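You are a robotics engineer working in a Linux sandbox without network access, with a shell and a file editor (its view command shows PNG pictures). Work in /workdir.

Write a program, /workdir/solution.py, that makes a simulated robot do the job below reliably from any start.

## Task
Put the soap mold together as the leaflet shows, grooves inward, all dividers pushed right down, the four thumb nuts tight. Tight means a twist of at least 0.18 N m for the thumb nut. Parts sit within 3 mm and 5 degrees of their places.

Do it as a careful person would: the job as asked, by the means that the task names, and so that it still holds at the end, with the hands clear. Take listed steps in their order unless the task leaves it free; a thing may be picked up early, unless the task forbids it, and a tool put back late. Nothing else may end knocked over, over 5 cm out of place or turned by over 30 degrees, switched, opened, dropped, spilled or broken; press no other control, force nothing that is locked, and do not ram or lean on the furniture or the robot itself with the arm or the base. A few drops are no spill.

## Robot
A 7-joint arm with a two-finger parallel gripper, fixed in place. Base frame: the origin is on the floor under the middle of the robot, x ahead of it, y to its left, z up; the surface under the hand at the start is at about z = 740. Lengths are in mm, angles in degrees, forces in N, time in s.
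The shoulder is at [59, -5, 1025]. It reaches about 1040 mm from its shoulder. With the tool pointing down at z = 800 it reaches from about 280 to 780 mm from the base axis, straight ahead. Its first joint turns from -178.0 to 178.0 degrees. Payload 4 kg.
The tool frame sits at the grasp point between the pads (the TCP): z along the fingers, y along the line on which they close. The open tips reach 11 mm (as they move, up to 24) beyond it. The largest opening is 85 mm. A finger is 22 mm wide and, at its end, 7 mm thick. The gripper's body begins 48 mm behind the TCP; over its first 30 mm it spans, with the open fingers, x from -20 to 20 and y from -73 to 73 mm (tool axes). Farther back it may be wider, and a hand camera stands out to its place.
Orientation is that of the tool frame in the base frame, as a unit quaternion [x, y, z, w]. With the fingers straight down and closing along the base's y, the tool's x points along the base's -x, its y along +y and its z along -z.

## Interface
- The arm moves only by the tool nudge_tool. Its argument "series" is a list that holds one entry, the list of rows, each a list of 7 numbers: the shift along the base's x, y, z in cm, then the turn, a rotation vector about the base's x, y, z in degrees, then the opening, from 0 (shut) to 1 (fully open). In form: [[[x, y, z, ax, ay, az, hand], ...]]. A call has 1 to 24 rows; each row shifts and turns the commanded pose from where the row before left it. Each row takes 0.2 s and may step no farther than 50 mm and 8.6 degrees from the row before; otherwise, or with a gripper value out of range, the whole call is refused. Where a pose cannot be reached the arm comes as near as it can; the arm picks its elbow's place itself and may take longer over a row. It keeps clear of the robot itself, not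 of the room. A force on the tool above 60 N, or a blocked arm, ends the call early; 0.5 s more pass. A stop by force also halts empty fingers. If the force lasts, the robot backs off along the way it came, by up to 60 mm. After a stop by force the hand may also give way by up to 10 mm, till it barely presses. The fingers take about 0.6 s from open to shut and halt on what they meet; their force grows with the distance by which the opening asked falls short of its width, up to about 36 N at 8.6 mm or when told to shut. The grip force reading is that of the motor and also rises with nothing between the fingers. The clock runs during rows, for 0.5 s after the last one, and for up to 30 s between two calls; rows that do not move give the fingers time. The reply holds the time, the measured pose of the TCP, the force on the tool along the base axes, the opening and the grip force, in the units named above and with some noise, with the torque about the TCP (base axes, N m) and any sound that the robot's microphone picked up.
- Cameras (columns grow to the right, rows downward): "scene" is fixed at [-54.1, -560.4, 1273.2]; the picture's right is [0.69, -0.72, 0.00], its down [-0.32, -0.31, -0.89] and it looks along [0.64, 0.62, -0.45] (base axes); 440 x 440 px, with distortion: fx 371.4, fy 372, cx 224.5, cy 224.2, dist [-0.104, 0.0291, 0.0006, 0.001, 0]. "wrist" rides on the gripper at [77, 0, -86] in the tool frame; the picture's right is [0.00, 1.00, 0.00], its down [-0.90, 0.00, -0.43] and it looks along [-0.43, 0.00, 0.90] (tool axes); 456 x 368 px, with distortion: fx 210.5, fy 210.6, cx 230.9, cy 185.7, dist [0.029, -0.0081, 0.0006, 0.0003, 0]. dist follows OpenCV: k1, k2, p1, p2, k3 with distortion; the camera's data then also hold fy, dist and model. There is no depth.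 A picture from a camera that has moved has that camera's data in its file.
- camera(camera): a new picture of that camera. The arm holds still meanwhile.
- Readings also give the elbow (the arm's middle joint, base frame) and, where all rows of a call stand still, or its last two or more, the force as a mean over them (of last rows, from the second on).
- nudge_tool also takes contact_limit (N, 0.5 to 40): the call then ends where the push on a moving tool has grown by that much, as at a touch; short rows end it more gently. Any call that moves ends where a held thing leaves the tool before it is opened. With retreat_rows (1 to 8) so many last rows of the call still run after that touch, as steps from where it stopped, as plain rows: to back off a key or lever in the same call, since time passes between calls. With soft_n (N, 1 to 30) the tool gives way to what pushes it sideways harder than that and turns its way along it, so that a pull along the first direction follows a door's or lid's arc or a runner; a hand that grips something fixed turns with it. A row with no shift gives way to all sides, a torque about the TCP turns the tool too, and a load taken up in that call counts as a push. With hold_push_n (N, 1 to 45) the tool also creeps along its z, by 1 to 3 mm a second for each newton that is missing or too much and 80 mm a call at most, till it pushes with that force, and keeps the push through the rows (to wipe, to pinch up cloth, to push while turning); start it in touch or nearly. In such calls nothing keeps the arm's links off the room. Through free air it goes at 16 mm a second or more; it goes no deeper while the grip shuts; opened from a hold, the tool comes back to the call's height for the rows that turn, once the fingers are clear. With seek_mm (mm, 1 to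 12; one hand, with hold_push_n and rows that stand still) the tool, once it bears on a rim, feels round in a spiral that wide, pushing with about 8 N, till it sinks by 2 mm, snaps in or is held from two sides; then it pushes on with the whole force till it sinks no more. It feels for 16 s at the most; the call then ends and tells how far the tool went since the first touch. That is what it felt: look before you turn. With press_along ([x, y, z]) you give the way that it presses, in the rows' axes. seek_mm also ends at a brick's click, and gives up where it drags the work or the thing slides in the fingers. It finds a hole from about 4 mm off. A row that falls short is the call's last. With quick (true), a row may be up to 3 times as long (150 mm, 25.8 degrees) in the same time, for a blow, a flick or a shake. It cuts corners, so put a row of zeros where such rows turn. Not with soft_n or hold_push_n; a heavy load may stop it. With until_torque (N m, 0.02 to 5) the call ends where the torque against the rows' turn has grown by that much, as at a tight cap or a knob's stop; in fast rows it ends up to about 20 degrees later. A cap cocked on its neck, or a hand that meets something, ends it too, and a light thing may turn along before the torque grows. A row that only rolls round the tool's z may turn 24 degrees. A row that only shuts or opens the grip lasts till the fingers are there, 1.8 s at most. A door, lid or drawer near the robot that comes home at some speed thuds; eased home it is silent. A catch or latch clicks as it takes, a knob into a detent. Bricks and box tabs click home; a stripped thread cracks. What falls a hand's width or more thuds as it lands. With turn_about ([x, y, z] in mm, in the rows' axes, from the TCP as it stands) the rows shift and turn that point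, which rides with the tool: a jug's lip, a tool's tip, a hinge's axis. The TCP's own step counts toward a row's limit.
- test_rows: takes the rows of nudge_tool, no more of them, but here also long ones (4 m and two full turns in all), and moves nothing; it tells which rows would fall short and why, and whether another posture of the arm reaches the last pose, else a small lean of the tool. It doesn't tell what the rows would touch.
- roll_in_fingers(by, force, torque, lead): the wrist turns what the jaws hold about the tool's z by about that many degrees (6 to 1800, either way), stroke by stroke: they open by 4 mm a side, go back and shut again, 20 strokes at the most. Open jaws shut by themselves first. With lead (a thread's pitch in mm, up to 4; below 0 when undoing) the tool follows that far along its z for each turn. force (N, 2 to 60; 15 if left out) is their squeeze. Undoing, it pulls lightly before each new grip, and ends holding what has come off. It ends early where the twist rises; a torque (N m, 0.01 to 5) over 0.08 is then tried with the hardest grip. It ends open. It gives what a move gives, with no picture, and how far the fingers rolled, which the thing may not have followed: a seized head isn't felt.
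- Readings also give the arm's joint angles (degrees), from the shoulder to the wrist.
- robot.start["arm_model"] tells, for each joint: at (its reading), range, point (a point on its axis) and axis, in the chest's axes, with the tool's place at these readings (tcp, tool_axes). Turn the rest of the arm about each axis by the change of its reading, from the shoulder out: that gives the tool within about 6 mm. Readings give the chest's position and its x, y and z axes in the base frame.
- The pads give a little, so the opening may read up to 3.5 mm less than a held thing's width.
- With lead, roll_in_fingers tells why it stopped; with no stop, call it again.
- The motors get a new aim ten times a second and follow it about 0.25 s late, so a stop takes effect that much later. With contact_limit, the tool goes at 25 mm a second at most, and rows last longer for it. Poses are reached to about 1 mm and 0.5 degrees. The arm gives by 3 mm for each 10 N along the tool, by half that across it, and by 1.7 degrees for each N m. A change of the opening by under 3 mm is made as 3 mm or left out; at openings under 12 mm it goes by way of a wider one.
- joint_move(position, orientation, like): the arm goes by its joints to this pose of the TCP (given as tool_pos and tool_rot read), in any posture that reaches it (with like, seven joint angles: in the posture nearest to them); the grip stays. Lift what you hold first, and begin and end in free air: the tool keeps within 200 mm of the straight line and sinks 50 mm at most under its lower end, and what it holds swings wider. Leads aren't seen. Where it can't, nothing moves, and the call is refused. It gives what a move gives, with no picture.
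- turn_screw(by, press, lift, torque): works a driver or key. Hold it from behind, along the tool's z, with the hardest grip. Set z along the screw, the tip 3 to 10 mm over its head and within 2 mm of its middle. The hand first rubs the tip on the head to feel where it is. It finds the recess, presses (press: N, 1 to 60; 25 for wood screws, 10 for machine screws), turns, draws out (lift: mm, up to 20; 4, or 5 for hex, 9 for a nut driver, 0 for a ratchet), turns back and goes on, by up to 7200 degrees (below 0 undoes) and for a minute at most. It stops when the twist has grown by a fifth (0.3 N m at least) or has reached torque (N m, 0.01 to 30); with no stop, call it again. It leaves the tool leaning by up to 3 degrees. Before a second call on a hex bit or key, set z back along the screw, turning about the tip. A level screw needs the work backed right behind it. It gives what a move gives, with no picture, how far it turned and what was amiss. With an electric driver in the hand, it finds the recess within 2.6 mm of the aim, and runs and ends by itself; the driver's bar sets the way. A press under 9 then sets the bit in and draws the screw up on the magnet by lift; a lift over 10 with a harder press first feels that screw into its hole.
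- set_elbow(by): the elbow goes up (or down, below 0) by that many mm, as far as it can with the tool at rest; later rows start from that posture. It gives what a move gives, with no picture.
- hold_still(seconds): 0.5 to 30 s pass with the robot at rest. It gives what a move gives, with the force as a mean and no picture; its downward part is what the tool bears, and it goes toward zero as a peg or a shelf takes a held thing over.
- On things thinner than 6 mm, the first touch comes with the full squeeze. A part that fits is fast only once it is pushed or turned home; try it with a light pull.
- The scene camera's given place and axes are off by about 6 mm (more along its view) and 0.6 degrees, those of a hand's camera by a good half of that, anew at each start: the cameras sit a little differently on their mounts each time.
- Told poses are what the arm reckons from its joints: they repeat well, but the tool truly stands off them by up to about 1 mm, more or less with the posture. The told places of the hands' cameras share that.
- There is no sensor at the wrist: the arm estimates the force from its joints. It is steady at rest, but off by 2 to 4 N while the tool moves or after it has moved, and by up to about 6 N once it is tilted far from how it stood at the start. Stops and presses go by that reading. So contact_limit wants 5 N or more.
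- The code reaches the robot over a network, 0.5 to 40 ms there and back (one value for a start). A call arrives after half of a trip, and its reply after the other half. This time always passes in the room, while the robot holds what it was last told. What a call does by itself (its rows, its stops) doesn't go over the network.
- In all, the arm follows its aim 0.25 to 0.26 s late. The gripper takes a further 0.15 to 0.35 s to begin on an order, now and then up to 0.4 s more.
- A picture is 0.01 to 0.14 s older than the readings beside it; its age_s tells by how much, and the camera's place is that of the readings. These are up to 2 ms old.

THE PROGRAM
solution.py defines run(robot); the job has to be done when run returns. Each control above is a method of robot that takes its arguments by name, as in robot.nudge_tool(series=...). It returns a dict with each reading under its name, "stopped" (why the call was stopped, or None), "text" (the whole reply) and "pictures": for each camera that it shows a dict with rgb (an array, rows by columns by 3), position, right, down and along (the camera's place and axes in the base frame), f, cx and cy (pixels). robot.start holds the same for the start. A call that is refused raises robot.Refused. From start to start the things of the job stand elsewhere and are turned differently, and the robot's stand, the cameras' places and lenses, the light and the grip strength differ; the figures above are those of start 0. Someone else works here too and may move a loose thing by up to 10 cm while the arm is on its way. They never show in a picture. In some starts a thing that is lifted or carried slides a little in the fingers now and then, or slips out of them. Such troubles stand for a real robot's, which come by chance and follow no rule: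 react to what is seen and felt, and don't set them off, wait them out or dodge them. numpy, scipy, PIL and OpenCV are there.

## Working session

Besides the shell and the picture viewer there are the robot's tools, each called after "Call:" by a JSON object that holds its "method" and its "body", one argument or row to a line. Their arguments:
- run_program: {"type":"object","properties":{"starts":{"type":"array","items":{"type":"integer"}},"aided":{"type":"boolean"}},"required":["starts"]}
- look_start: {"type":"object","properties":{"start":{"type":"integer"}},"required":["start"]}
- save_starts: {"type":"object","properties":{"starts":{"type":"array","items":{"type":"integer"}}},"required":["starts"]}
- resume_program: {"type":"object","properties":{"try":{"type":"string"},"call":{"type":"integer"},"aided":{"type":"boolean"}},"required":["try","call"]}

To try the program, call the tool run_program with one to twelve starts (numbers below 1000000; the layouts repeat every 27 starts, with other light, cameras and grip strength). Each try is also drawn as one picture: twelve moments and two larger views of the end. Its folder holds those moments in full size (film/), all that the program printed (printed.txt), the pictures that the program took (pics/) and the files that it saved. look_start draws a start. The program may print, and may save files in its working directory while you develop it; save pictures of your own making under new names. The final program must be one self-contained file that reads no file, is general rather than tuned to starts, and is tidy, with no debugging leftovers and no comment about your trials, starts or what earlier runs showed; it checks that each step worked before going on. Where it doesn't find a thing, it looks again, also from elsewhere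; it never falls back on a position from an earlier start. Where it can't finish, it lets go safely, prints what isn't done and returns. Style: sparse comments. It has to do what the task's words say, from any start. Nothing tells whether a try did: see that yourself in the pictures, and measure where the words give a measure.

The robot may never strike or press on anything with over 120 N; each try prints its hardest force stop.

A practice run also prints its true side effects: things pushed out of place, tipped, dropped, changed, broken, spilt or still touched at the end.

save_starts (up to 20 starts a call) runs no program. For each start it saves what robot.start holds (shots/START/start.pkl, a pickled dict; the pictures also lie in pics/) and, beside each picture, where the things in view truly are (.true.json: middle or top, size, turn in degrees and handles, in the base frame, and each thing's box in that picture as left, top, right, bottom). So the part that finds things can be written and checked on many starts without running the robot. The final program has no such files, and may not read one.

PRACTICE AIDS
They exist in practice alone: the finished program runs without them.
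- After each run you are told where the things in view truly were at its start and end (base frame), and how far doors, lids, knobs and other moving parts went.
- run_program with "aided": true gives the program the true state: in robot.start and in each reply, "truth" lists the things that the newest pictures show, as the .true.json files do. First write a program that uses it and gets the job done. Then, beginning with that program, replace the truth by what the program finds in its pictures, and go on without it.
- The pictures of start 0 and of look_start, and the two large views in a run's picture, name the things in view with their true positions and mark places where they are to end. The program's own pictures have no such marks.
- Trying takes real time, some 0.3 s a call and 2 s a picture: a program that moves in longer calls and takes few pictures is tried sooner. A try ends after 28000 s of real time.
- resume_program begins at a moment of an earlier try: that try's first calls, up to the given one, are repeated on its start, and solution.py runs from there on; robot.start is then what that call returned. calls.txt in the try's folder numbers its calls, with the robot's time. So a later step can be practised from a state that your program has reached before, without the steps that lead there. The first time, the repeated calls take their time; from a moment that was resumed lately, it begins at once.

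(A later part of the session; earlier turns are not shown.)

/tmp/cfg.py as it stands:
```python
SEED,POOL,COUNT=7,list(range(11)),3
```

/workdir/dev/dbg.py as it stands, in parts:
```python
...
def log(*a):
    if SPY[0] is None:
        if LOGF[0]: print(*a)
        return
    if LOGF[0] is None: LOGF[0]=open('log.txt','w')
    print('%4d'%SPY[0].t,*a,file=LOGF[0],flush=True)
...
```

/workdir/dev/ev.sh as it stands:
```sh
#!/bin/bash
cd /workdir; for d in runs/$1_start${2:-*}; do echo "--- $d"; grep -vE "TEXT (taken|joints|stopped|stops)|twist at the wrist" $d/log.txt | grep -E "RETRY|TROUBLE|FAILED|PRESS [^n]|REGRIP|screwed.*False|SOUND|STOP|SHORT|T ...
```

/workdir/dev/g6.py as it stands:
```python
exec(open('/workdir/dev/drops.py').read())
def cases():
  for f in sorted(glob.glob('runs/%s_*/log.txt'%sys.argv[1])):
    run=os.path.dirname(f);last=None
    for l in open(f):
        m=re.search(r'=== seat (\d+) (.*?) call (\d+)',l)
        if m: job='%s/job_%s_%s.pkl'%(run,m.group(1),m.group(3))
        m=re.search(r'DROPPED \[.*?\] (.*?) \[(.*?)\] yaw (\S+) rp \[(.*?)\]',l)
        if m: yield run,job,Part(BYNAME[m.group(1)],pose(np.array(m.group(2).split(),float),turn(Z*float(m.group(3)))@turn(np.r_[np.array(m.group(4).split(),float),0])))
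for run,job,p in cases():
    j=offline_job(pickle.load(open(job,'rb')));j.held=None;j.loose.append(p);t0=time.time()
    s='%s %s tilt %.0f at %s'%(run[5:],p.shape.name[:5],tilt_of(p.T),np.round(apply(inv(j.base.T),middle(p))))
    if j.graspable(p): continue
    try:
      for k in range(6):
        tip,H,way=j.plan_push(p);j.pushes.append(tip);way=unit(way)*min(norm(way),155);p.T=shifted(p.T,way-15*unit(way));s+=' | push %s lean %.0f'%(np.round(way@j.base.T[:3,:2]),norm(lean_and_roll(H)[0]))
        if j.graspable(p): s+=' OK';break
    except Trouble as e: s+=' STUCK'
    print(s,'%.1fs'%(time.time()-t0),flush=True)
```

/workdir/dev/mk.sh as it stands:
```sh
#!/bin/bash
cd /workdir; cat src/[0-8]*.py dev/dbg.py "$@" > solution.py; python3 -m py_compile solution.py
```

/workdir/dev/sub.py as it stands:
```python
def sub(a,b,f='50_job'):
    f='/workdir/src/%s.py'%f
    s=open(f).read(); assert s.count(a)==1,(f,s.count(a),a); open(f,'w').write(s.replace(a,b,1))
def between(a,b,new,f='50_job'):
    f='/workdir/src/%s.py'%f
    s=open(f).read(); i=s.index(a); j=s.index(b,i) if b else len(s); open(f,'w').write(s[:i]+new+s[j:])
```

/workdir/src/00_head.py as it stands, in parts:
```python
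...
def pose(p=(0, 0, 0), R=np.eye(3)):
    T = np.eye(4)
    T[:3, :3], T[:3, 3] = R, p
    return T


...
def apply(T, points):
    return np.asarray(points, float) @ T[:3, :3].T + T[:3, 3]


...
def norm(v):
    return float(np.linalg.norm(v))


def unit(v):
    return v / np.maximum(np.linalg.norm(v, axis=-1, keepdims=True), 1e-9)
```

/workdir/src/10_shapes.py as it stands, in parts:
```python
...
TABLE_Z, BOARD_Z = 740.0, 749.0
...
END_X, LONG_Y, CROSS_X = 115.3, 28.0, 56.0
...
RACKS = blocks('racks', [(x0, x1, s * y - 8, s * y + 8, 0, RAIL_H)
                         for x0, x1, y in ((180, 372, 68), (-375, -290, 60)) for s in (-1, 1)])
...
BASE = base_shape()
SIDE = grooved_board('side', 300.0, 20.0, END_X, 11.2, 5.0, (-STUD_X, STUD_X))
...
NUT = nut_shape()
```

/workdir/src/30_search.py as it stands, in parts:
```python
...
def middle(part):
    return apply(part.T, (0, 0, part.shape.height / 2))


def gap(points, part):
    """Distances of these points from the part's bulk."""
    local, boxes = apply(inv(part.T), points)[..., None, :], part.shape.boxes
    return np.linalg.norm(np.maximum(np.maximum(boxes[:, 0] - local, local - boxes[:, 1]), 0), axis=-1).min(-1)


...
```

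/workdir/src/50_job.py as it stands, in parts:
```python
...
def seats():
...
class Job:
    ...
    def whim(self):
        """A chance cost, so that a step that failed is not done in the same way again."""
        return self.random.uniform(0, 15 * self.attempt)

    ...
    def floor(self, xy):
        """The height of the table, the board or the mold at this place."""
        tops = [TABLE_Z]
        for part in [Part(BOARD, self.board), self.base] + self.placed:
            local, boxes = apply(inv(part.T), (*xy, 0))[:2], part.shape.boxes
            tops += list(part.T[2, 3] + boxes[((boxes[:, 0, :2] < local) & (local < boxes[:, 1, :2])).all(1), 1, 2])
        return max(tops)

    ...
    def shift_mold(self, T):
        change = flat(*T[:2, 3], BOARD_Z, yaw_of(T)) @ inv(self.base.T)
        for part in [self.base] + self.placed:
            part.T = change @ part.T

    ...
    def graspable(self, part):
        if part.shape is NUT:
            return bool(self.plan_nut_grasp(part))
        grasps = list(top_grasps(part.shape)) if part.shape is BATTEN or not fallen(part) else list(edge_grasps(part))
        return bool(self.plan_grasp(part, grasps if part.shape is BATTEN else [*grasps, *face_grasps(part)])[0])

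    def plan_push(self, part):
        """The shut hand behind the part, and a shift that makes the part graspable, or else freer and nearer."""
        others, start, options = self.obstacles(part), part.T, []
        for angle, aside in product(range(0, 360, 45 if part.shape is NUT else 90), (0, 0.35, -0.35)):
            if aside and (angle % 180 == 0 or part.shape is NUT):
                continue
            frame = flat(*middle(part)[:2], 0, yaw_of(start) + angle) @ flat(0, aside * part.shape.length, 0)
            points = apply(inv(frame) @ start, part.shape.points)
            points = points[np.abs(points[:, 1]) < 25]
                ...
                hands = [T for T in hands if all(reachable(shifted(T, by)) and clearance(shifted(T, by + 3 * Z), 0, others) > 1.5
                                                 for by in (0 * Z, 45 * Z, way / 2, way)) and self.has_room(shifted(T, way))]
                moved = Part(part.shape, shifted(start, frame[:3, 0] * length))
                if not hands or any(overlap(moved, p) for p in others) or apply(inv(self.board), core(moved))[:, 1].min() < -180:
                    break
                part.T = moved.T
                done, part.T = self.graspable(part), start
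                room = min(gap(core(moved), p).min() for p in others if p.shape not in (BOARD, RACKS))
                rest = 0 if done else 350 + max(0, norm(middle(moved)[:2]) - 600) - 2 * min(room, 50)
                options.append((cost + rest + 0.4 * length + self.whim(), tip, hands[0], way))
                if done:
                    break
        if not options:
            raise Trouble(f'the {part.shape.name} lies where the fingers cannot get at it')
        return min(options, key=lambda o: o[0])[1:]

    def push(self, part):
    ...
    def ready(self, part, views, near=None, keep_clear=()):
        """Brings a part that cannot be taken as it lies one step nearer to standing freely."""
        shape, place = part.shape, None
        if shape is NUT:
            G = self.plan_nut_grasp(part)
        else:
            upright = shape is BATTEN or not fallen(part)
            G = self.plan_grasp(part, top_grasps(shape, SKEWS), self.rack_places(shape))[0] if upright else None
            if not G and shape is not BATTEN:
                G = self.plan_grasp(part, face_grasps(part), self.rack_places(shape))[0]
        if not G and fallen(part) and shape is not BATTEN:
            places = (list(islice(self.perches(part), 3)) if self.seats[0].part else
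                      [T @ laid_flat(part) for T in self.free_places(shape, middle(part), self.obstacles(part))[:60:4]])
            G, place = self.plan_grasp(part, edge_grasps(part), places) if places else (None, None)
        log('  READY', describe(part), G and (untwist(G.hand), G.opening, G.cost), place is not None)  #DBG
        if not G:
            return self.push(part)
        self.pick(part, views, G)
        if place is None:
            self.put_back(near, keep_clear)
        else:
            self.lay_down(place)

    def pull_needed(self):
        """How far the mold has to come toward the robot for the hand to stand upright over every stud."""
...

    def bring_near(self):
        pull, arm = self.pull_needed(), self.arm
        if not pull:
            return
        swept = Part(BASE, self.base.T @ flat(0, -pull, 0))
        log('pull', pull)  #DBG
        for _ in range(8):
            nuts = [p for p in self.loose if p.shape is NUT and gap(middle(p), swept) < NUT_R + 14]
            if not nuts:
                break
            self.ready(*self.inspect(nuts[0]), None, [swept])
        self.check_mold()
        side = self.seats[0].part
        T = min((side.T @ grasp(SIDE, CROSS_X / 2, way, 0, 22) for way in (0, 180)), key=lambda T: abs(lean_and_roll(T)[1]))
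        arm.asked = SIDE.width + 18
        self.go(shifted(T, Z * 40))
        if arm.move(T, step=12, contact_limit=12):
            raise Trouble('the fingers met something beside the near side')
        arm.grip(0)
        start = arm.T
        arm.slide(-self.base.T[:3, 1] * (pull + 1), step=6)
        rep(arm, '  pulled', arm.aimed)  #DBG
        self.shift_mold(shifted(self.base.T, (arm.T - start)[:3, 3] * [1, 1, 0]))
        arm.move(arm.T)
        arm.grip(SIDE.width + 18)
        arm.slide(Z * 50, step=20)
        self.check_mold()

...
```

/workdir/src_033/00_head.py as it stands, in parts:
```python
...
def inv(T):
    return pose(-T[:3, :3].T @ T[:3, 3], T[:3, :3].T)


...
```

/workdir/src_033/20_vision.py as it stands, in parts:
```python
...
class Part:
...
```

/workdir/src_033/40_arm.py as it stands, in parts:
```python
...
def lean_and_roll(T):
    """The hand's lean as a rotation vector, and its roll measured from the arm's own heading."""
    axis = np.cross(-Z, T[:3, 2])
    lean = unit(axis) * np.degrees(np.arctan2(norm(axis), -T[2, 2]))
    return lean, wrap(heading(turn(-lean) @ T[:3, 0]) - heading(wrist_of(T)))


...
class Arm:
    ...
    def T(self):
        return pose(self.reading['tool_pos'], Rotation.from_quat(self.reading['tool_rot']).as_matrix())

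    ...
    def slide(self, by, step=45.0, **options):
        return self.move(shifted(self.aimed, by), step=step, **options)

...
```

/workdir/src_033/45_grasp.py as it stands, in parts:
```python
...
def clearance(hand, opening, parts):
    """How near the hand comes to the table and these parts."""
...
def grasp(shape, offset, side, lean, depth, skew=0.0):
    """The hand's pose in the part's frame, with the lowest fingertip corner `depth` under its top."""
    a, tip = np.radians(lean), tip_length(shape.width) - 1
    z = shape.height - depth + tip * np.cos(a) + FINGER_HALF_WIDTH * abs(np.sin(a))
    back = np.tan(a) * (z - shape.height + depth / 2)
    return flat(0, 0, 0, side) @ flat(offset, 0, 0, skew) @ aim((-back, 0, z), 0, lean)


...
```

```bash
cd /workdir && python3 - <<'EOF'
exec(open('dev/sub.py').read())
sub("""                rest = 0 if done else 350 + max(0, norm(middle(moved)[:2]) - 600) - 2 * min(room, 50)
                options.append((cost + rest + 0.4 * length + self.whim(), tip, hands[0], way))
""","""                rest = 0.4 * length if done else 350 + max(0, norm(middle(moved)[:2]) - 600) - 2 * min(room, 50) - 0.2 * length
                options.append((cost + rest + self.whim(), tip, hands[0], way))
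""")
sub("""        if not G:
            return self.push(part)
""","""        if not G:
            way = self.way_apart(part)
            return self.push(part) if way is None else self.drag_mold(way)
""")
sub("""    def plan_push(self, part):""",'''    def way_apart(self, part):
        """A short shift of the mold, in its own frame, that leaves room to grasp a board beside it; may be None."""
        start, fixed = self.base.T, [Part(RACKS, self.board)] + [p for p in self.loose if p.shape is not NUT]
        if part.shape is NUT or not self.seats[0].part or self.floor(middle(part)[:2]) > BOARD_Z:
            return None
        for length, way in product((25, 45, 65), (-Y, -X, X)):
            self.shift_mold(start @ pose(length * way))
            rim = apply(self.base.T, BASE.points)
            free = (apply(inv(self.board), rim)[:, 1].min() > -185 and all(gap(rim, p).min() > 3 for p in fixed)
                    and self.graspable(part))
            self.shift_mold(start)
            if free:
                return length * way
        return None

    def plan_push(self, part):''')
between("    def bring_near(self):","        for _ in range(8):\n            nuts",'''    def bring_near(self):
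        pull = self.pull_needed()
        if pull:
            self.drag_mold(-Y * pull)

    def drag_mold(self, way):
        """Clears nuts out of the way and drags the mold by its near side; the way is given in the mold's frame."""
        arm, swept = self.arm, Part(BASE, self.base.T @ pose(way))
        log('DRAG', way)  #DBG
''')
sub("arm.slide(-self.base.T[:3, 1] * (pull + 1), step=6)","arm.slide(self.base.T[:3, :3] @ (way + unit(way)), step=6)")
EOF
sed -i 's/SHAKE|rock/SHAKE|DRAG|rock/' dev/ev.sh
python3 - <<'EOF'
s=open('/workdir/dev/g6.py').read()
s=s.replace("    try:\n      for k","    w=j.way_apart(p)\n    if w is not None: print(s,'DRAG',w);continue\n    try:\n      for k")
open('/workdir/dev/g6.py','w').write(s)
EOF
(timeout 560 python3 dev/g6.py '03[34]' > /tmp/o0 2>&1 & timeout 560 python3 dev/g6.py '02[1-4]' > /tmp/o1 2>&1; wait); cat /tmp/o0 /tmp/o1; sed -n '/def drag_mold/,/# ----/p' src/50_job.py
```

```text
033_start501 side tilt 68 at [-35. 118.  22.] DRAG [ -0. -25.  -0.]
033_start503 end tilt 56 at [297. 154.  11.] | push [-155.   -0.] lean 20 | push [155.   0.] lean 0 | push [  0. -30.] lean 20 | push [-0. 30.] lean 0 | push [30.  0.] lean 0 | push [-155.   -0.] lean 20 9.0s
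033_start506 cross tilt 52 at [157.  -0.  22.] DRAG [-45.  -0.  -0.]
033_start508 end tilt 51 at [296. 153.  12.] | push [-155.    0.] lean 20 | push [-155.    0.] lean 0 | push [155.  -0.] lean 0 | push [155.  -0.] lean 0 | push [ -0. -30.] lean 20 | push [ 0. 30.] lean 0 7.2s
034_start508 cross tilt 86 at [168. -23.  18.] DRAG [-25.  -0.  -0.]
034_start513 long  tilt 89 at [  1. 135.   2.] DRAG [ -0. -45.  -0.]
034_start516 cross tilt 6 at [127.  -0.  43.] | push [30. -1.] lean 0 OK 3.3s
021_start1 cross tilt 0 at [-9.  3. 22.] STUCK 1.6s
021_start12 long  tilt 90 at [   9. -142.    2.] DRAG [-65.  -0.  -0.]
021_start3 end tilt 87 at [-176.   -6.    4.] DRAG [25.  0.  0.]
021_start4 cross tilt 92 at [179. -37.  16.] DRAG [-25.  -0.  -0.]
    def drag_mold(self, way):
        """Clears nuts out of the way and drags the mold by its near side; the way is given in the mold's frame."""
        arm, swept = self.arm, Part(BASE, self.base.T @ pose(way))
        log('DRAG', way)  #DBG
        for _ in range(8):
            nuts = [p for p in self.loose if p.shape is NUT and gap(middle(p), swept) < NUT_R + 14]
            if not nuts:
                break
            self.ready(*self.inspect(nuts[0]), None, [swept])
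        self.check_mold()
        side = self.seats[0].part
        T = min((side.T @ grasp(SIDE, CROSS_X / 2, way, 0, 22) for way in (0, 180)), key=lambda T: abs(lean_and_roll(T)[1]))
        arm.asked = SIDE.width + 18
        self.go(shifted(T, Z * 40))
        if arm.move(T, step=12, contact_limit=12):
            raise Trouble('the fingers met something beside the near side')
        arm.grip(0)
        start = arm.T
        arm.slide(self.base.T[:3, :3] @ (way + unit(way)), step=6)
        rep(arm, '  pulled', arm.aimed)  #DBG
        self.shift_mold(shifted(self.base.T, (arm.T - start)[:3, 3] * [1, 1, 0]))
        arm.move(arm.T)
        arm.grip(SIDE.width + 18)
        arm.slide(Z * 50, step=20)
        self.check_mold()

    # ------------------------------------------------------------ seating
```

```bash
cd /workdir && python3 - <<'EOF'
exec(open('dev/sub.py').read())
sub("""        side = self.seats[0].part
        T = min((side.T @ grasp(SIDE, CROSS_X / 2, way, 0, 22) for way in (0, 180)), key=lambda T: abs(lean_and_roll(T)[1]))
        arm.asked = SIDE.width + 18
""","""        T, arm.asked = self.mold_hand(), SIDE.width + 18
""")
sub("""    def way_apart(self, part):""",'''    def mold_hand(self):
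        """The hand around the near side, between the dividers."""
        hands = [self.seats[0].part.T @ grasp(SIDE, CROSS_X / 2, side, 0, 22) for side in (0, 180)]
        return min(hands, key=lambda T: abs(lean_and_roll(T)[1]))

    def way_apart(self, part):''')
sub("""        if part.shape is NUT or not self.seats[0].part or self.floor(middle(part)[:2]) > BOARD_Z:
""","""        if (part.shape is NUT or not self.seats[0].part or self.floor(middle(part)[:2]) > BOARD_Z
                or clearance(self.mold_hand(), SIDE.width + 18, [part]) < 2):
""")
EOF
dev/mk.sh /tmp/cfg.py dev/e12.py
```

```text
(no output)
```

Call:
{"method": "run_program", "body": {
  "starts": [501,506,508,513,514,519,520,521,522,523],
  "aided": true
}}

```text
start 501: the program ran to its end; ended at 932 s after 574 calls; force stops 0; side effects: none; picture: runs/037_start501/film.png
truly, at the start (base frame, mm): mold base middle [658.0, 50.0, 793.0], turned -90.0 degrees; grooved side middle [590.0, 252.0, 771.0], turned 7.0 degrees; mold end middle [625.0, 360.0, 771.0], turned 180.0 degrees; long divider middle [621.0, -150.0, 771.0], turned 0.0 degrees; clamp batten middle [592.0, 523.0, 750.0], turned 72.0 degrees; grooved side middle [624.0, 305.0, 771.0], turned 0.0 degrees; mold end middle [625.0, 405.0, 771.0], turned 0.0 degrees; long divider middle [621.0, -188.0, 771.0], turned 0.0 degrees; clamp batten middle [526.0, -358.0, 754.0], turned 99.0 degrees; cross divider middle [621.0, -226.0, 771.0], turned 0.0 degrees; cross divider middle [621.0, -264.0, 771.0], turned 0.0 degrees; cross divider middle [620.0, -302.0, 771.0], turned 0.0 degrees; thumb nut middle [431.0, 135.0, 747.0], turned 150.0 degrees; thumb nut middle [475.0, 80.0, 756.0], turned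 -168.0 degrees; thumb nut middle [523.0, 21.0, 756.0], turned 169.0 degrees; thumb nut middle [487.0, -41.0, 756.0], turned -31.0 degrees
truly, at the end (base frame, mm): mold base middle [646.0, 51.0, 793.0], turned -90.0 degrees; grooved side middle [553.0, 51.0, 789.0], turned -90.0 degrees; mold end middle [644.0, 166.0, 789.0], turned 180.0 degrees; long divider middle [672.0, 50.0, 789.0], turned 90.0 degrees; clamp batten middle [644.0, 181.0, 817.0], turned 90.0 degrees; grooved side middle [738.0, 51.0, 789.0], turned 90.0 degrees; mold end middle [645.0, -64.0, 789.0], turned 0.0 degrees; long divider middle [616.0, 50.0, 789.0], turned 90.0 degrees; clamp batten middle [526.0, -358.0, 754.0], turned 99.0 degrees; cross divider middle [644.0, 50.0, 789.0], turned 0.0 degrees; cross divider middle [644.0, 106.0, 789.0], turned 0.0 degrees; cross divider middle [644.0, -6.0, 789.0], turned 0.0 degrees; thumb nut middle [431.0, 135.0, 747.0], turned 150.0 degrees; thumb nut middle [475.0, 80.0, 756.0], turned -168.0 degrees; thumb nut middle [493.0, 21.0, 756.0], turned 167.0 degrees; thumb nut middle [487.0, -41.0, 756.0], turned -31.0 degrees
ok

start 506: the program ran to its end; ended at 2008 s after 1088 calls; force stops 0; side effects: none; picture: runs/037_start506/film.png
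truly, at the start (base frame, mm): mold base middle [700.0, 146.0, 793.0], turned -90.0 degrees; grooved side middle [665.0, 346.0, 771.0], turned -180.0 degrees; mold end middle [665.0, 456.0, 771.0], turned -180.0 degrees; long divider middle [665.0, -54.0, 771.0], turned 0.0 degrees; clamp batten middle [724.0, 619.0, 752.0], turned 147.0 degrees; grooved side middle [665.0, 401.0, 771.0], turned 0.0 degrees; mold end middle [665.0, 501.0, 771.0], turned 0.0 degrees; long divider middle [665.0, -92.0, 771.0], turned 0.0 degrees; clamp batten middle [608.0, -322.0, 752.0], turned 148.0 degrees; cross divider middle [665.0, -130.0, 771.0], turned 0.0 degrees; cross divider middle [665.0, -168.0, 771.0], turned 0.0 degrees; cross divider middle [665.0, -206.0, 771.0], turned 0.0 degrees; thumb nut middle [540.0, 251.0, 756.0], turned -90.0 degrees; thumb nut middle [524.0, 207.0, 756.0], turned 106.0 degrees; thumb nut middle [483.0, 152.0, 749.0], turned -12.0 degrees; thumb nut middle [498.0, 76.0, 756.0], turned -153.0 degrees
truly, at the end (base frame, mm): mold base middle [605.0, 163.0, 793.0], turned -91.0 degrees; grooved side middle [512.0, 164.0, 789.0], turned -91.0 degrees; mold end middle [607.0, 277.0, 789.0], turned 179.0 degrees; long divider middle [633.0, 163.0, 789.0], turned 89.0 degrees; clamp batten middle [598.0, 381.0, 769.0], turned 147.0 degrees; grooved side middle [698.0, 162.0, 789.0], turned 89.0 degrees; mold end middle [603.0, 48.0, 789.0], turned -1.0 degrees; long divider middle [577.0, 163.0, 789.0], turned -91.0 degrees; clamp batten middle [607.0, 293.0, 817.0], turned -91.0 degrees; cross divider middle [605.0, 163.0, 789.0], turned -1.0 degrees; cross divider middle [606.0, 219.0, 789.0], turned -1.0 degrees; cross divider middle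 [604.0, 107.0, 789.0], turned 0.0 degrees; thumb nut middle [525.0, 466.0, 756.0], turned -106.0 degrees; thumb nut middle [525.0, 376.0, 756.0], turned 102.0 degrees; thumb nut middle [526.0, -143.0, 756.0], turned -156.0 degrees; mold board middle [665.0, 146.0, 751.0], turned -90.0 degrees
ok

start 508: the program ran to its end; ended at 2000 s after 1229 calls; force stops 1, the hardest at 60 N; side effects: none; picture: runs/037_start508/film.png
truly, at the start (base frame, mm): mold base middle [600.0, 96.0, 793.0], turned -90.0 degrees; grooved side middle [565.0, 296.0, 771.0], turned 180.0 degrees; mold end middle [565.0, 406.0, 771.0], turned 180.0 degrees; long divider middle [565.0, -104.0, 771.0], turned 0.0 degrees; clamp batten middle [624.0, 573.0, 750.0], turned 73.0 degrees; grooved side middle [565.0, 351.0, 771.0], turned 0.0 degrees; mold end middle [565.0, 451.0, 771.0], turned 0.0 degrees; long divider middle [565.0, -142.0, 771.0], turned 0.0 degrees; clamp batten middle [543.0, -402.0, 745.0], turned 102.0 degrees; cross divider middle [565.0, -180.0, 771.0], turned 0.0 degrees; cross divider middle [565.0, -218.0, 771.0], turned 0.0 degrees; cross divider middle [565.0, -256.0, 771.0], turned 0.0 degrees; thumb nut middle [379.0, 213.0, 753.0], turned -88.0 degrees; thumb nut middle [405.0, 107.0, 756.0], turned -30.0 degrees; thumb nut middle [462.0, 70.0, 756.0], turned 93.0 degrees; thumb nut middle [440.0, 12.0, 756.0], turned -89.0 degrees
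truly, at the end (base frame, mm): mold base middle [592.0, 167.0, 793.0], turned -95.0 degrees; grooved side middle [500.0, 177.0, 789.0], turned -95.0 degrees; mold end middle [603.0, 283.0, 790.0], turned 174.0 degrees; long divider middle [620.0, 166.0, 789.0], turned 85.0 degrees; clamp batten middle [603.0, 297.0, 817.0], turned 85.0 degrees; grooved side middle [684.0, 159.0, 789.0], turned 85.0 degrees; mold end middle [582.0, 54.0, 789.0], turned -5.0 degrees; long divider middle [564.0, 171.0, 789.0], turned 85.0 degrees; clamp batten middle [543.0, -402.0, 745.0], turned 102.0 degrees; cross divider middle [598.0, 225.0, 789.0], turned -6.0 degrees; cross divider middle [587.0, 113.0, 789.0], turned -6.0 degrees; cross divider middle [593.0, 168.0, 789.0], turned 175.0 degrees; thumb nut middle [379.0, 213.0, 753.0], turned -88.0 degrees; thumb nut middle [406.0, 107.0, 756.0], turned -30.0 degrees; thumb nut middle [493.0, -24.0, 756.0], turned 133.0 degrees; thumb nut middle [441.0, 12.0, 756.0], turned -89.0 degrees
ok

start 513: the program ran to its end; ended at 1068 s after 688 calls; force stops 0; side effects: none; picture: runs/037_start513/film.png
truly, at the start (base frame, mm): mold base middle [652.0, 142.0, 793.0], turned -89.0 degrees; grooved side middle [614.0, 342.0, 771.0], turned -179.0 degrees; mold end middle [613.0, 452.0, 771.0], turned -179.0 degrees; long divider middle [619.0, -58.0, 771.0], turned 1.0 degrees; grooved side middle [614.0, 397.0, 771.0], turned 1.0 degrees; mold end middle [612.0, 497.0, 771.0], turned 1.0 degrees; long divider middle [620.0, -96.0, 771.0], turned 1.0 degrees; clamp batten middle [556.0, -312.0, 752.0], turned 110.0 degrees; cross divider middle [620.0, -134.0, 771.0], turned 1.0 degrees;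 cross divider middle [621.0, -172.0, 771.0], turned 1.0 degrees; cross divider middle [621.0, -210.0, 771.0], turned 1.0 degrees; thumb nut middle [503.0, 223.0, 756.0], turned -165.0 degrees; thumb nut middle [517.0, 144.0, 756.0], turned -14.0 degrees; thumb nut middle [475.0, 88.0, 756.0], turned 73.0 degrees; thumb nut middle [493.0, 35.0, 756.0], turned -89.0 degrees; stock room door lever middle [547.0, -558.0, 1021.0], turned to -0.0 degrees (shut 0.0, open 40.0)
truly, at the end (base frame, mm): mold base middle [594.0, 142.0, 793.0], turned -89.0 degrees; grooved side middle [501.0, 140.0, 789.0], turned -89.0 degrees; mold end middle [589.0, 257.0, 789.0], turned -178.0 degrees; long divider middle [620.0, 143.0, 789.0], turned -89.0 degrees; clamp batten middle [678.0, 589.0, 753.0], turned -77.0 degrees; grooved side middle [687.0, 145.0, 789.0], turned 92.0 degrees; mold end middle [595.0, 28.0, 789.0], turned 2.0 degrees; long divider middle [564.0, 142.0, 789.0], turned 91.0 degrees; clamp batten middle [556.0, -312.0, 752.0], turned 110.0 degrees; cross divider middle [592.0, 142.0, 789.0], turned 2.0 degrees; cross divider middle [591.0, 199.0, 789.0], turned 1.0 degrees; cross divider middle [593.0, 87.0, 789.0], turned 2.0 degrees; thumb nut middle [475.0, 331.0, 756.0], turned -124.0 degrees; thumb nut middle [490.0, -149.0, 756.0], turned -15.0 degrees; thumb nut middle [545.0, 342.0, 756.0], turned 111.0 degrees; thumb nut middle [492.0, -219.0, 756.0], turned -59.0 degrees
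truly, parts that move: stock room door lever turns from 0 (shut) to 40 (open) degrees: -0 at the start, -0 to -0 on the way, -0 at the end
ok

start 514: the program ran to its end; ended at 1156 s after 660 calls; force stops 0; side effects: none; picture: runs/037_start514/film.png
truly, at the start (base frame, mm): mold base middle [550.0, 96.0, 793.0], turned -90.0 degrees; grooved side middle [515.0, 296.0, 771.0], turned 180.0 degrees; mold end middle [515.0, 406.0, 771.0], turned 180.0 degrees; long divider middle [515.0, -104.0, 771.0], turned 0.0 degrees; clamp batten middle [570.0, 547.0, 753.0], turned -64.0 degrees; grooved side middle [635.0, 338.0, 771.0], turned 3.0 degrees; mold end middle [515.0, 451.0, 771.0], turned 0.0 degrees; long divider middle [515.0, -142.0, 771.0], turned 0.0 degrees; clamp batten middle [462.0, -298.0, 754.0], turned -88.0 degrees; cross divider middle [515.0, -180.0, 771.0], turned 0.0 degrees; cross divider middle [515.0, -218.0, 771.0], turned 0.0 degrees; cross divider middle [515.0, -256.0, 771.0], turned 0.0 degrees; thumb nut middle [395.0, 173.0, 756.0], turned 83.0 degrees; thumb nut middle [328.0, 154.0, 747.0], turned 157.0 degrees; thumb nut middle [336.0, 88.0, 751.0], turned 168.0 degrees; thumb nut middle [368.0, 39.0, 756.0], turned -115.0 degrees
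truly, at the end (base frame, mm): mold base middle [544.0, 95.0, 793.0], turned -91.0 degrees; grooved side middle [451.0, 99.0, 789.0], turned -91.0 degrees; mold end middle [545.0, 211.0, 789.0], turned 178.0 degrees; long divider middle [570.0, 96.0, 789.0], turned -91.0 degrees; clamp batten middle [547.0, 225.0, 817.0], turned -91.0 degrees; grooved side middle [637.0, 93.0, 789.0], turned 89.0 degrees; mold end middle [540.0, -20.0, 789.0], turned -2.0 degrees; long divider middle [515.0, 97.0, 789.0], turned 89.0 degrees; clamp batten middle [462.0, -298.0, 754.0], turned -88.0 degrees; cross divider middle [543.0, 97.0, 789.0], turned -1.0 degrees; cross divider middle [544.0, 153.0, 789.0], turned -1.0 degrees; cross divider middle [541.0, 41.0, 789.0], turned -2.0 degrees; thumb nut middle [395.0, 173.0, 756.0], turned 83.0 degrees; thumb nut middle [328.0, 154.0, 747.0], turned 157.0 degrees; thumb nut middle [335.0, 88.0, 751.0], turned 167.0 degrees; thumb nut middle [368.0, 39.0, 756.0], turned -115.0 degrees
ok

start 519: the program ran to its end; ended at 1207 s after 728 calls; force stops 0; side effects: none; picture: runs/037_start519/film.png
truly, at the start (base frame, mm): mold base middle [659.0, 193.0, 793.0], turned -90.0 degrees; grooved side middle [623.0, 393.0, 771.0], turned -180.0 degrees; mold end middle [623.0, 503.0, 771.0], turned -180.0 degrees; long divider middle [624.0, -7.0, 771.0], turned 0.0 degrees; clamp batten middle [534.0, 643.0, 753.0], turned 115.0 degrees; grooved side middle [623.0, 448.0, 771.0], turned 0.0 degrees; mold end middle [623.0, 548.0, 771.0], turned 0.0 degrees; long divider middle [624.0, -45.0, 771.0], turned 0.0 degrees; clamp batten middle [664.0, -306.0, 750.0], turned 127.0 degrees; cross divider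 middle [624.0, -83.0, 771.0], turned 0.0 degrees; cross divider middle [624.0, -121.0, 771.0], turned 0.0 degrees; cross divider middle [624.0, -159.0, 771.0], turned 0.0 degrees; thumb nut middle [466.0, 259.0, 756.0], turned 75.0 degrees; thumb nut middle [481.0, 202.0, 756.0], turned -17.0 degrees; thumb nut middle [465.0, 139.0, 756.0], turned -105.0 degrees; thumb nut middle [525.0, 118.0, 756.0], turned 180.0 degrees
truly, at the end (base frame, mm): mold base middle [567.0, 230.0, 793.0], turned -92.0 degrees; grooved side middle [475.0, 235.0, 789.0], turned -92.0 degrees; mold end middle [574.0, 346.0, 789.0], turned 178.0 degrees; long divider middle [597.0, 230.0, 789.0], turned 88.0 degrees; clamp batten middle [534.0, 643.0, 753.0], turned 115.0 degrees; grooved side middle [660.0, 227.0, 789.0], turned 88.0 degrees; mold end middle [564.0, 115.0, 789.0], turned -3.0 degrees; long divider middle [541.0, 232.0, 789.0], turned 88.0 degrees; clamp batten middle [665.0, -306.0, 750.0], turned 127.0 degrees; cross divider middle [569.0, 231.0, 789.0], turned -3.0 degrees; cross divider middle [571.0, 287.0, 789.0], turned -3.0 degrees; cross divider middle [567.0, 175.0, 789.0], turned -3.0 degrees; thumb nut middle [482.0, 514.0, 756.0], turned 68.0 degrees; thumb nut middle [484.0, -96.0, 756.0], turned -23.0 degrees; thumb nut middle [485.0, -167.0, 756.0], turned -112.0 degrees; thumb nut middle [525.0, -216.0, 756.0], turned 180.0 degrees
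ok

start 520: the program ran to its end; ended at 842 s after 520 calls; force stops 0; side effects: none; picture: runs/037_start520/film.png
truly, at the start (base frame, mm): mold base middle [650.0, 196.0, 793.0], turned -90.0 degrees; grooved side middle [615.0, 396.0, 771.0], turned 180.0 degrees; mold end middle [615.0, 506.0, 771.0], turned 180.0 degrees; long divider middle [615.0, -4.0, 771.0], turned 0.0 degrees; clamp batten middle [602.0, 668.0, 751.0], turned 60.0 degrees; grooved side middle [615.0, 451.0, 771.0], turned 0.0 degrees; mold end middle [615.0, 551.0, 771.0], turned 0.0 degrees; long divider middle [615.0, -42.0, 771.0], turned 0.0 degrees; clamp batten middle [710.0, -300.0, 745.0], turned -86.0 degrees; cross divider middle [615.0, -80.0, 771.0], turned 0.0 degrees; cross divider middle [615.0, -118.0, 771.0], turned 0.0 degrees; cross divider middle [615.0, -156.0, 771.0], turned 0.0 degrees; thumb nut middle [435.0, 363.0, 750.0], turned 173.0 degrees; thumb nut middle [490.0, 231.0, 756.0], turned -90.0 degrees; thumb nut middle [516.0, 172.0, 756.0], turned -145.0 degrees; thumb nut middle [506.0, 111.0, 756.0], turned -3.0 degrees
truly, at the end (base frame, mm): mold base middle [592.0, 197.0, 793.0], turned -89.0 degrees; grooved side middle [499.0, 195.0, 789.0], turned -89.0 degrees; mold end middle [589.0, 311.0, 789.0], turned -179.0 degrees; long divider middle [618.0, 197.0, 789.0], turned 91.0 degrees; clamp batten middle [602.0, 668.0, 751.0], turned 60.0 degrees; grooved side middle [685.0, 198.0, 789.0], turned 91.0 degrees; mold end middle [592.0, 81.0, 789.0], turned 1.0 degrees; long divider middle [562.0, 195.0, 789.0], turned 91.0 degrees; clamp batten middle [710.0, -300.0, 745.0], turned -86.0 degrees; cross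 divider middle [590.0, 196.0, 789.0], turned 1.0 degrees; cross divider middle [615.0, -118.0, 771.0], turned 0.0 degrees; cross divider middle [615.0, -156.0, 771.0], turned 0.0 degrees; thumb nut middle [435.0, 363.0, 750.0], turned 173.0 degrees; thumb nut middle [475.0, 518.0, 756.0], turned -90.0 degrees; thumb nut middle [475.0, -94.0, 756.0], turned -145.0 degrees; thumb nut middle [484.0, -164.0, 756.0], turned 45.0 degrees
ok

start 521: the program ran to its end; ended at 902 s after 467 calls; force stops 0; side effects: none; picture: runs/037_start521/film.png
truly, at the start (base frame, mm): mold base middle [650.0, 96.0, 793.0], turned -90.0 degrees; grooved side middle [602.0, 300.0, 771.0], turned -4.0 degrees; mold end middle [615.0, 406.0, 771.0], turned 180.0 degrees; long divider middle [615.0, -104.0, 771.0], turned 0.0 degrees; clamp batten middle [615.0, 546.0, 752.0], turned 101.0 degrees; grooved side middle [615.0, 351.0, 771.0], turned 0.0 degrees; mold end middle [615.0, 451.0, 771.0], turned 0.0 degrees; long divider middle [615.0, -142.0, 771.0], turned 0.0 degrees; clamp batten middle [644.0, -398.0, 751.0], turned 139.0 degrees; cross divider middle [615.0, -180.0, 771.0], turned 0.0 degrees; cross divider middle [615.0, -218.0, 771.0], turned 0.0 degrees; cross divider middle [615.0, -256.0, 771.0], turned 0.0 degrees; thumb nut middle [517.0, 249.0, 756.0], turned 30.0 degrees; thumb nut middle [513.0, 186.0, 756.0], turned -118.0 degrees; thumb nut middle [458.0, 47.0, 756.0], turned -157.0 degrees; thumb nut middle [490.0, -9.0, 756.0], turned -90.0 degrees
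truly, at the end (base frame, mm): mold base middle [634.0, 96.0, 793.0], turned -89.0 degrees; grooved side middle [727.0, 96.0, 789.0], turned 91.0 degrees; mold end middle [632.0, 210.0, 789.0], turned -180.0 degrees; long divider middle [615.0, -104.0, 771.0], turned 0.0 degrees; clamp batten middle [615.0, 546.0, 752.0], turned 101.0 degrees; grooved side middle [542.0, 95.0, 789.0], turned -89.0 degrees; mold end middle [617.0, 235.0, 800.0], turned 28.0 degrees; long divider middle [615.0, -142.0, 771.0], turned 0.0 degrees; clamp batten middle [644.0, -398.0, 751.0], turned 139.0 degrees; cross divider middle [615.0, -180.0, 771.0], turned 0.0 degrees; cross divider middle [615.0, -218.0, 771.0], turned 0.0 degrees; cross divider middle [615.0, -256.0, 771.0], turned 0.0 degrees; thumb nut middle [474.0, 246.0, 756.0], turned 20.0 degrees; thumb nut middle [474.0, 176.0, 756.0], turned -112.0 degrees; thumb nut middle [458.0, 47.0, 756.0], turned -157.0 degrees; thumb nut middle [490.0, -9.0, 756.0], turned -90.0 degrees
trouble the end is not where it was

start 522: the program ran to its end; ended at 964 s after 580 calls; force stops 0; side effects: none; picture: runs/037_start522/film.png
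truly, at the start (base frame, mm): mold base middle [550.0, 96.0, 793.0], turned -90.0 degrees; grooved side middle [515.0, 296.0, 771.0], turned -180.0 degrees; mold end middle [515.0, 406.0, 771.0], turned -180.0 degrees; long divider middle [515.0, -104.0, 771.0], turned 0.0 degrees; clamp batten middle [566.0, 513.0, 754.0], turned 77.0 degrees; grooved side middle [515.0, 351.0, 771.0], turned 0.0 degrees; mold end middle [515.0, 451.0, 771.0], turned 0.0 degrees; long divider middle [515.0, -142.0, 771.0], turned 0.0 degrees; clamp batten middle [517.0, -390.0, 750.0], turned -124.0 degrees; cross divider middle [515.0, -180.0, 771.0], turned 0.0 degrees; cross divider middle [515.0, -218.0, 771.0], turned 0.0 degrees; cross divider middle [515.0, -256.0, 771.0], turned 0.0 degrees; thumb nut middle [347.0, 203.0, 756.0], turned 66.0 degrees; thumb nut middle [335.0, 110.0, 750.0], turned 125.0 degrees; thumb nut middle [333.0, 55.0, 750.0], turned 56.0 degrees; thumb nut middle [407.0, 9.0, 756.0], turned -135.0 degrees
truly, at the end (base frame, mm): mold base middle [549.0, 97.0, 793.0], turned -91.0 degrees; grooved side middle [456.0, 98.0, 789.0], turned -91.0 degrees; mold end middle [551.0, 213.0, 789.0], turned 180.0 degrees; long divider middle [577.0, 97.0, 789.0], turned 89.0 degrees; clamp batten middle [566.0, 514.0, 754.0], turned 77.0 degrees; grooved side middle [642.0, 96.0, 789.0], turned 89.0 degrees; mold end middle [548.0, -18.0, 789.0], turned 0.0 degrees; long divider middle [521.0, 99.0, 789.0], turned -91.0 degrees; clamp batten middle [517.0, -391.0, 750.0], turned -124.0 degrees; cross divider middle [549.0, 98.0, 789.0], turned -1.0 degrees; cross divider middle [550.0, 154.0, 789.0], turned -1.0 degrees; cross divider middle [515.0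, -255.0, 771.0], turned 0.0 degrees; thumb nut middle [347.0, 204.0, 756.0], turned 66.0 degrees; thumb nut middle [335.0, 110.0, 749.0], turned 126.0 degrees; thumb nut middle [333.0, 56.0, 749.0], turned 55.0 degrees; thumb nut middle [407.0, 10.0, 756.0], turned -135.0 degrees
ok

start 523: the program ran to its end; ended at 1102 s after 675 calls; force stops 0; side effects: none; picture: runs/037_start523/film.png
truly, at the start (base frame, mm): mold base middle [704.0, 110.0, 793.0], turned -92.0 degrees; grooved side middle [675.0, 311.0, 771.0], turned 178.0 degrees; mold end middle [679.0, 421.0, 771.0], turned 178.0 degrees; long divider middle [663.0, -89.0, 771.0], turned -2.0 degrees; clamp batten middle [677.0, 572.0, 752.0], turned -51.0 degrees; grooved side middle [677.0, 366.0, 771.0], turned -2.0 degrees; mold end middle [680.0, 466.0, 771.0], turned -2.0 degrees; long divider middle [662.0, -127.0, 771.0], turned -2.0 degrees; clamp batten middle [666.0, -379.0, 751.0], turned -135.0 degrees; cross divider middle [661.0, -165.0, 771.0], turned -2.0 degrees; cross divider middle [660.0, -203.0, 771.0], turned -2.0 degrees; cross divider middle [659.0, -241.0, 771.0], turned -2.0 degrees; thumb nut middle [487.0, 224.0, 753.0], turned 92.0 degrees; thumb nut middle [530.0, 136.0, 756.0], turned -54.0 degrees; thumb nut middle [518.0, 61.0, 756.0], turned -98.0 degrees; thumb nut middle [541.0, 10.0, 756.0], turned -92.0 degrees
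truly, at the end (base frame, mm): mold base middle [626.0, 95.0, 793.0], turned -90.0 degrees; grooved side middle [533.0, 93.0, 789.0], turned -90.0 degrees; mold end middle [626.0, 209.0, 789.0], turned 0.0 degrees; long divider middle [654.0, 93.0, 789.0], turned 90.0 degrees; clamp batten middle [677.0, 573.0, 752.0], turned -51.0 degrees; grooved side middle [719.0, 94.0, 789.0], turned 90.0 degrees; mold end middle [626.0, -22.0, 789.0], turned 0.0 degrees; long divider middle [598.0, 93.0, 789.0], turned -90.0 degrees; clamp batten middle [666.0, -380.0, 751.0], turned -135.0 degrees; cross divider middle [626.0, 93.0, 789.0], turned 0.0 degrees; cross divider middle [625.0, 149.0, 789.0], turned 0.0 degrees; cross divider middle [659.0, -241.0, 771.0], turned -2.0 degrees; thumb nut middle [487.0, 224.0, 753.0], turned 92.0 degrees; thumb nut middle [540.0, 436.0, 756.0], turned -55.0 degrees; thumb nut middle [518.0, -234.0, 756.0], turned -100.0 degrees; thumb nut middle [521.0, -164.0, 756.0], turned -94.0 degrees
truly, parts that move: stock room door lever turns from 0 (shut) to 40 (open) degrees: -0 at the start, -0 to -0 on the way, -0 at the end
ok
```

```bash
cd /workdir && cp -r src src_037 && ls && wc -l src/*
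```

```text
__pycache__
dev
pics
runs
shots
solution.py
src
src_013
src_014
src_017
src_019
src_020
src_021
src_023
src_024
src_031
src_033
src_037
start0
v
    67 src/00_head.py
   148 src/10_shapes.py
   194 src/20_vision.py
   335 src/30_search.py
   155 src/40_arm.py
   133 src/45_grasp.py
  1101 src/50_job.py
  2133 total
```

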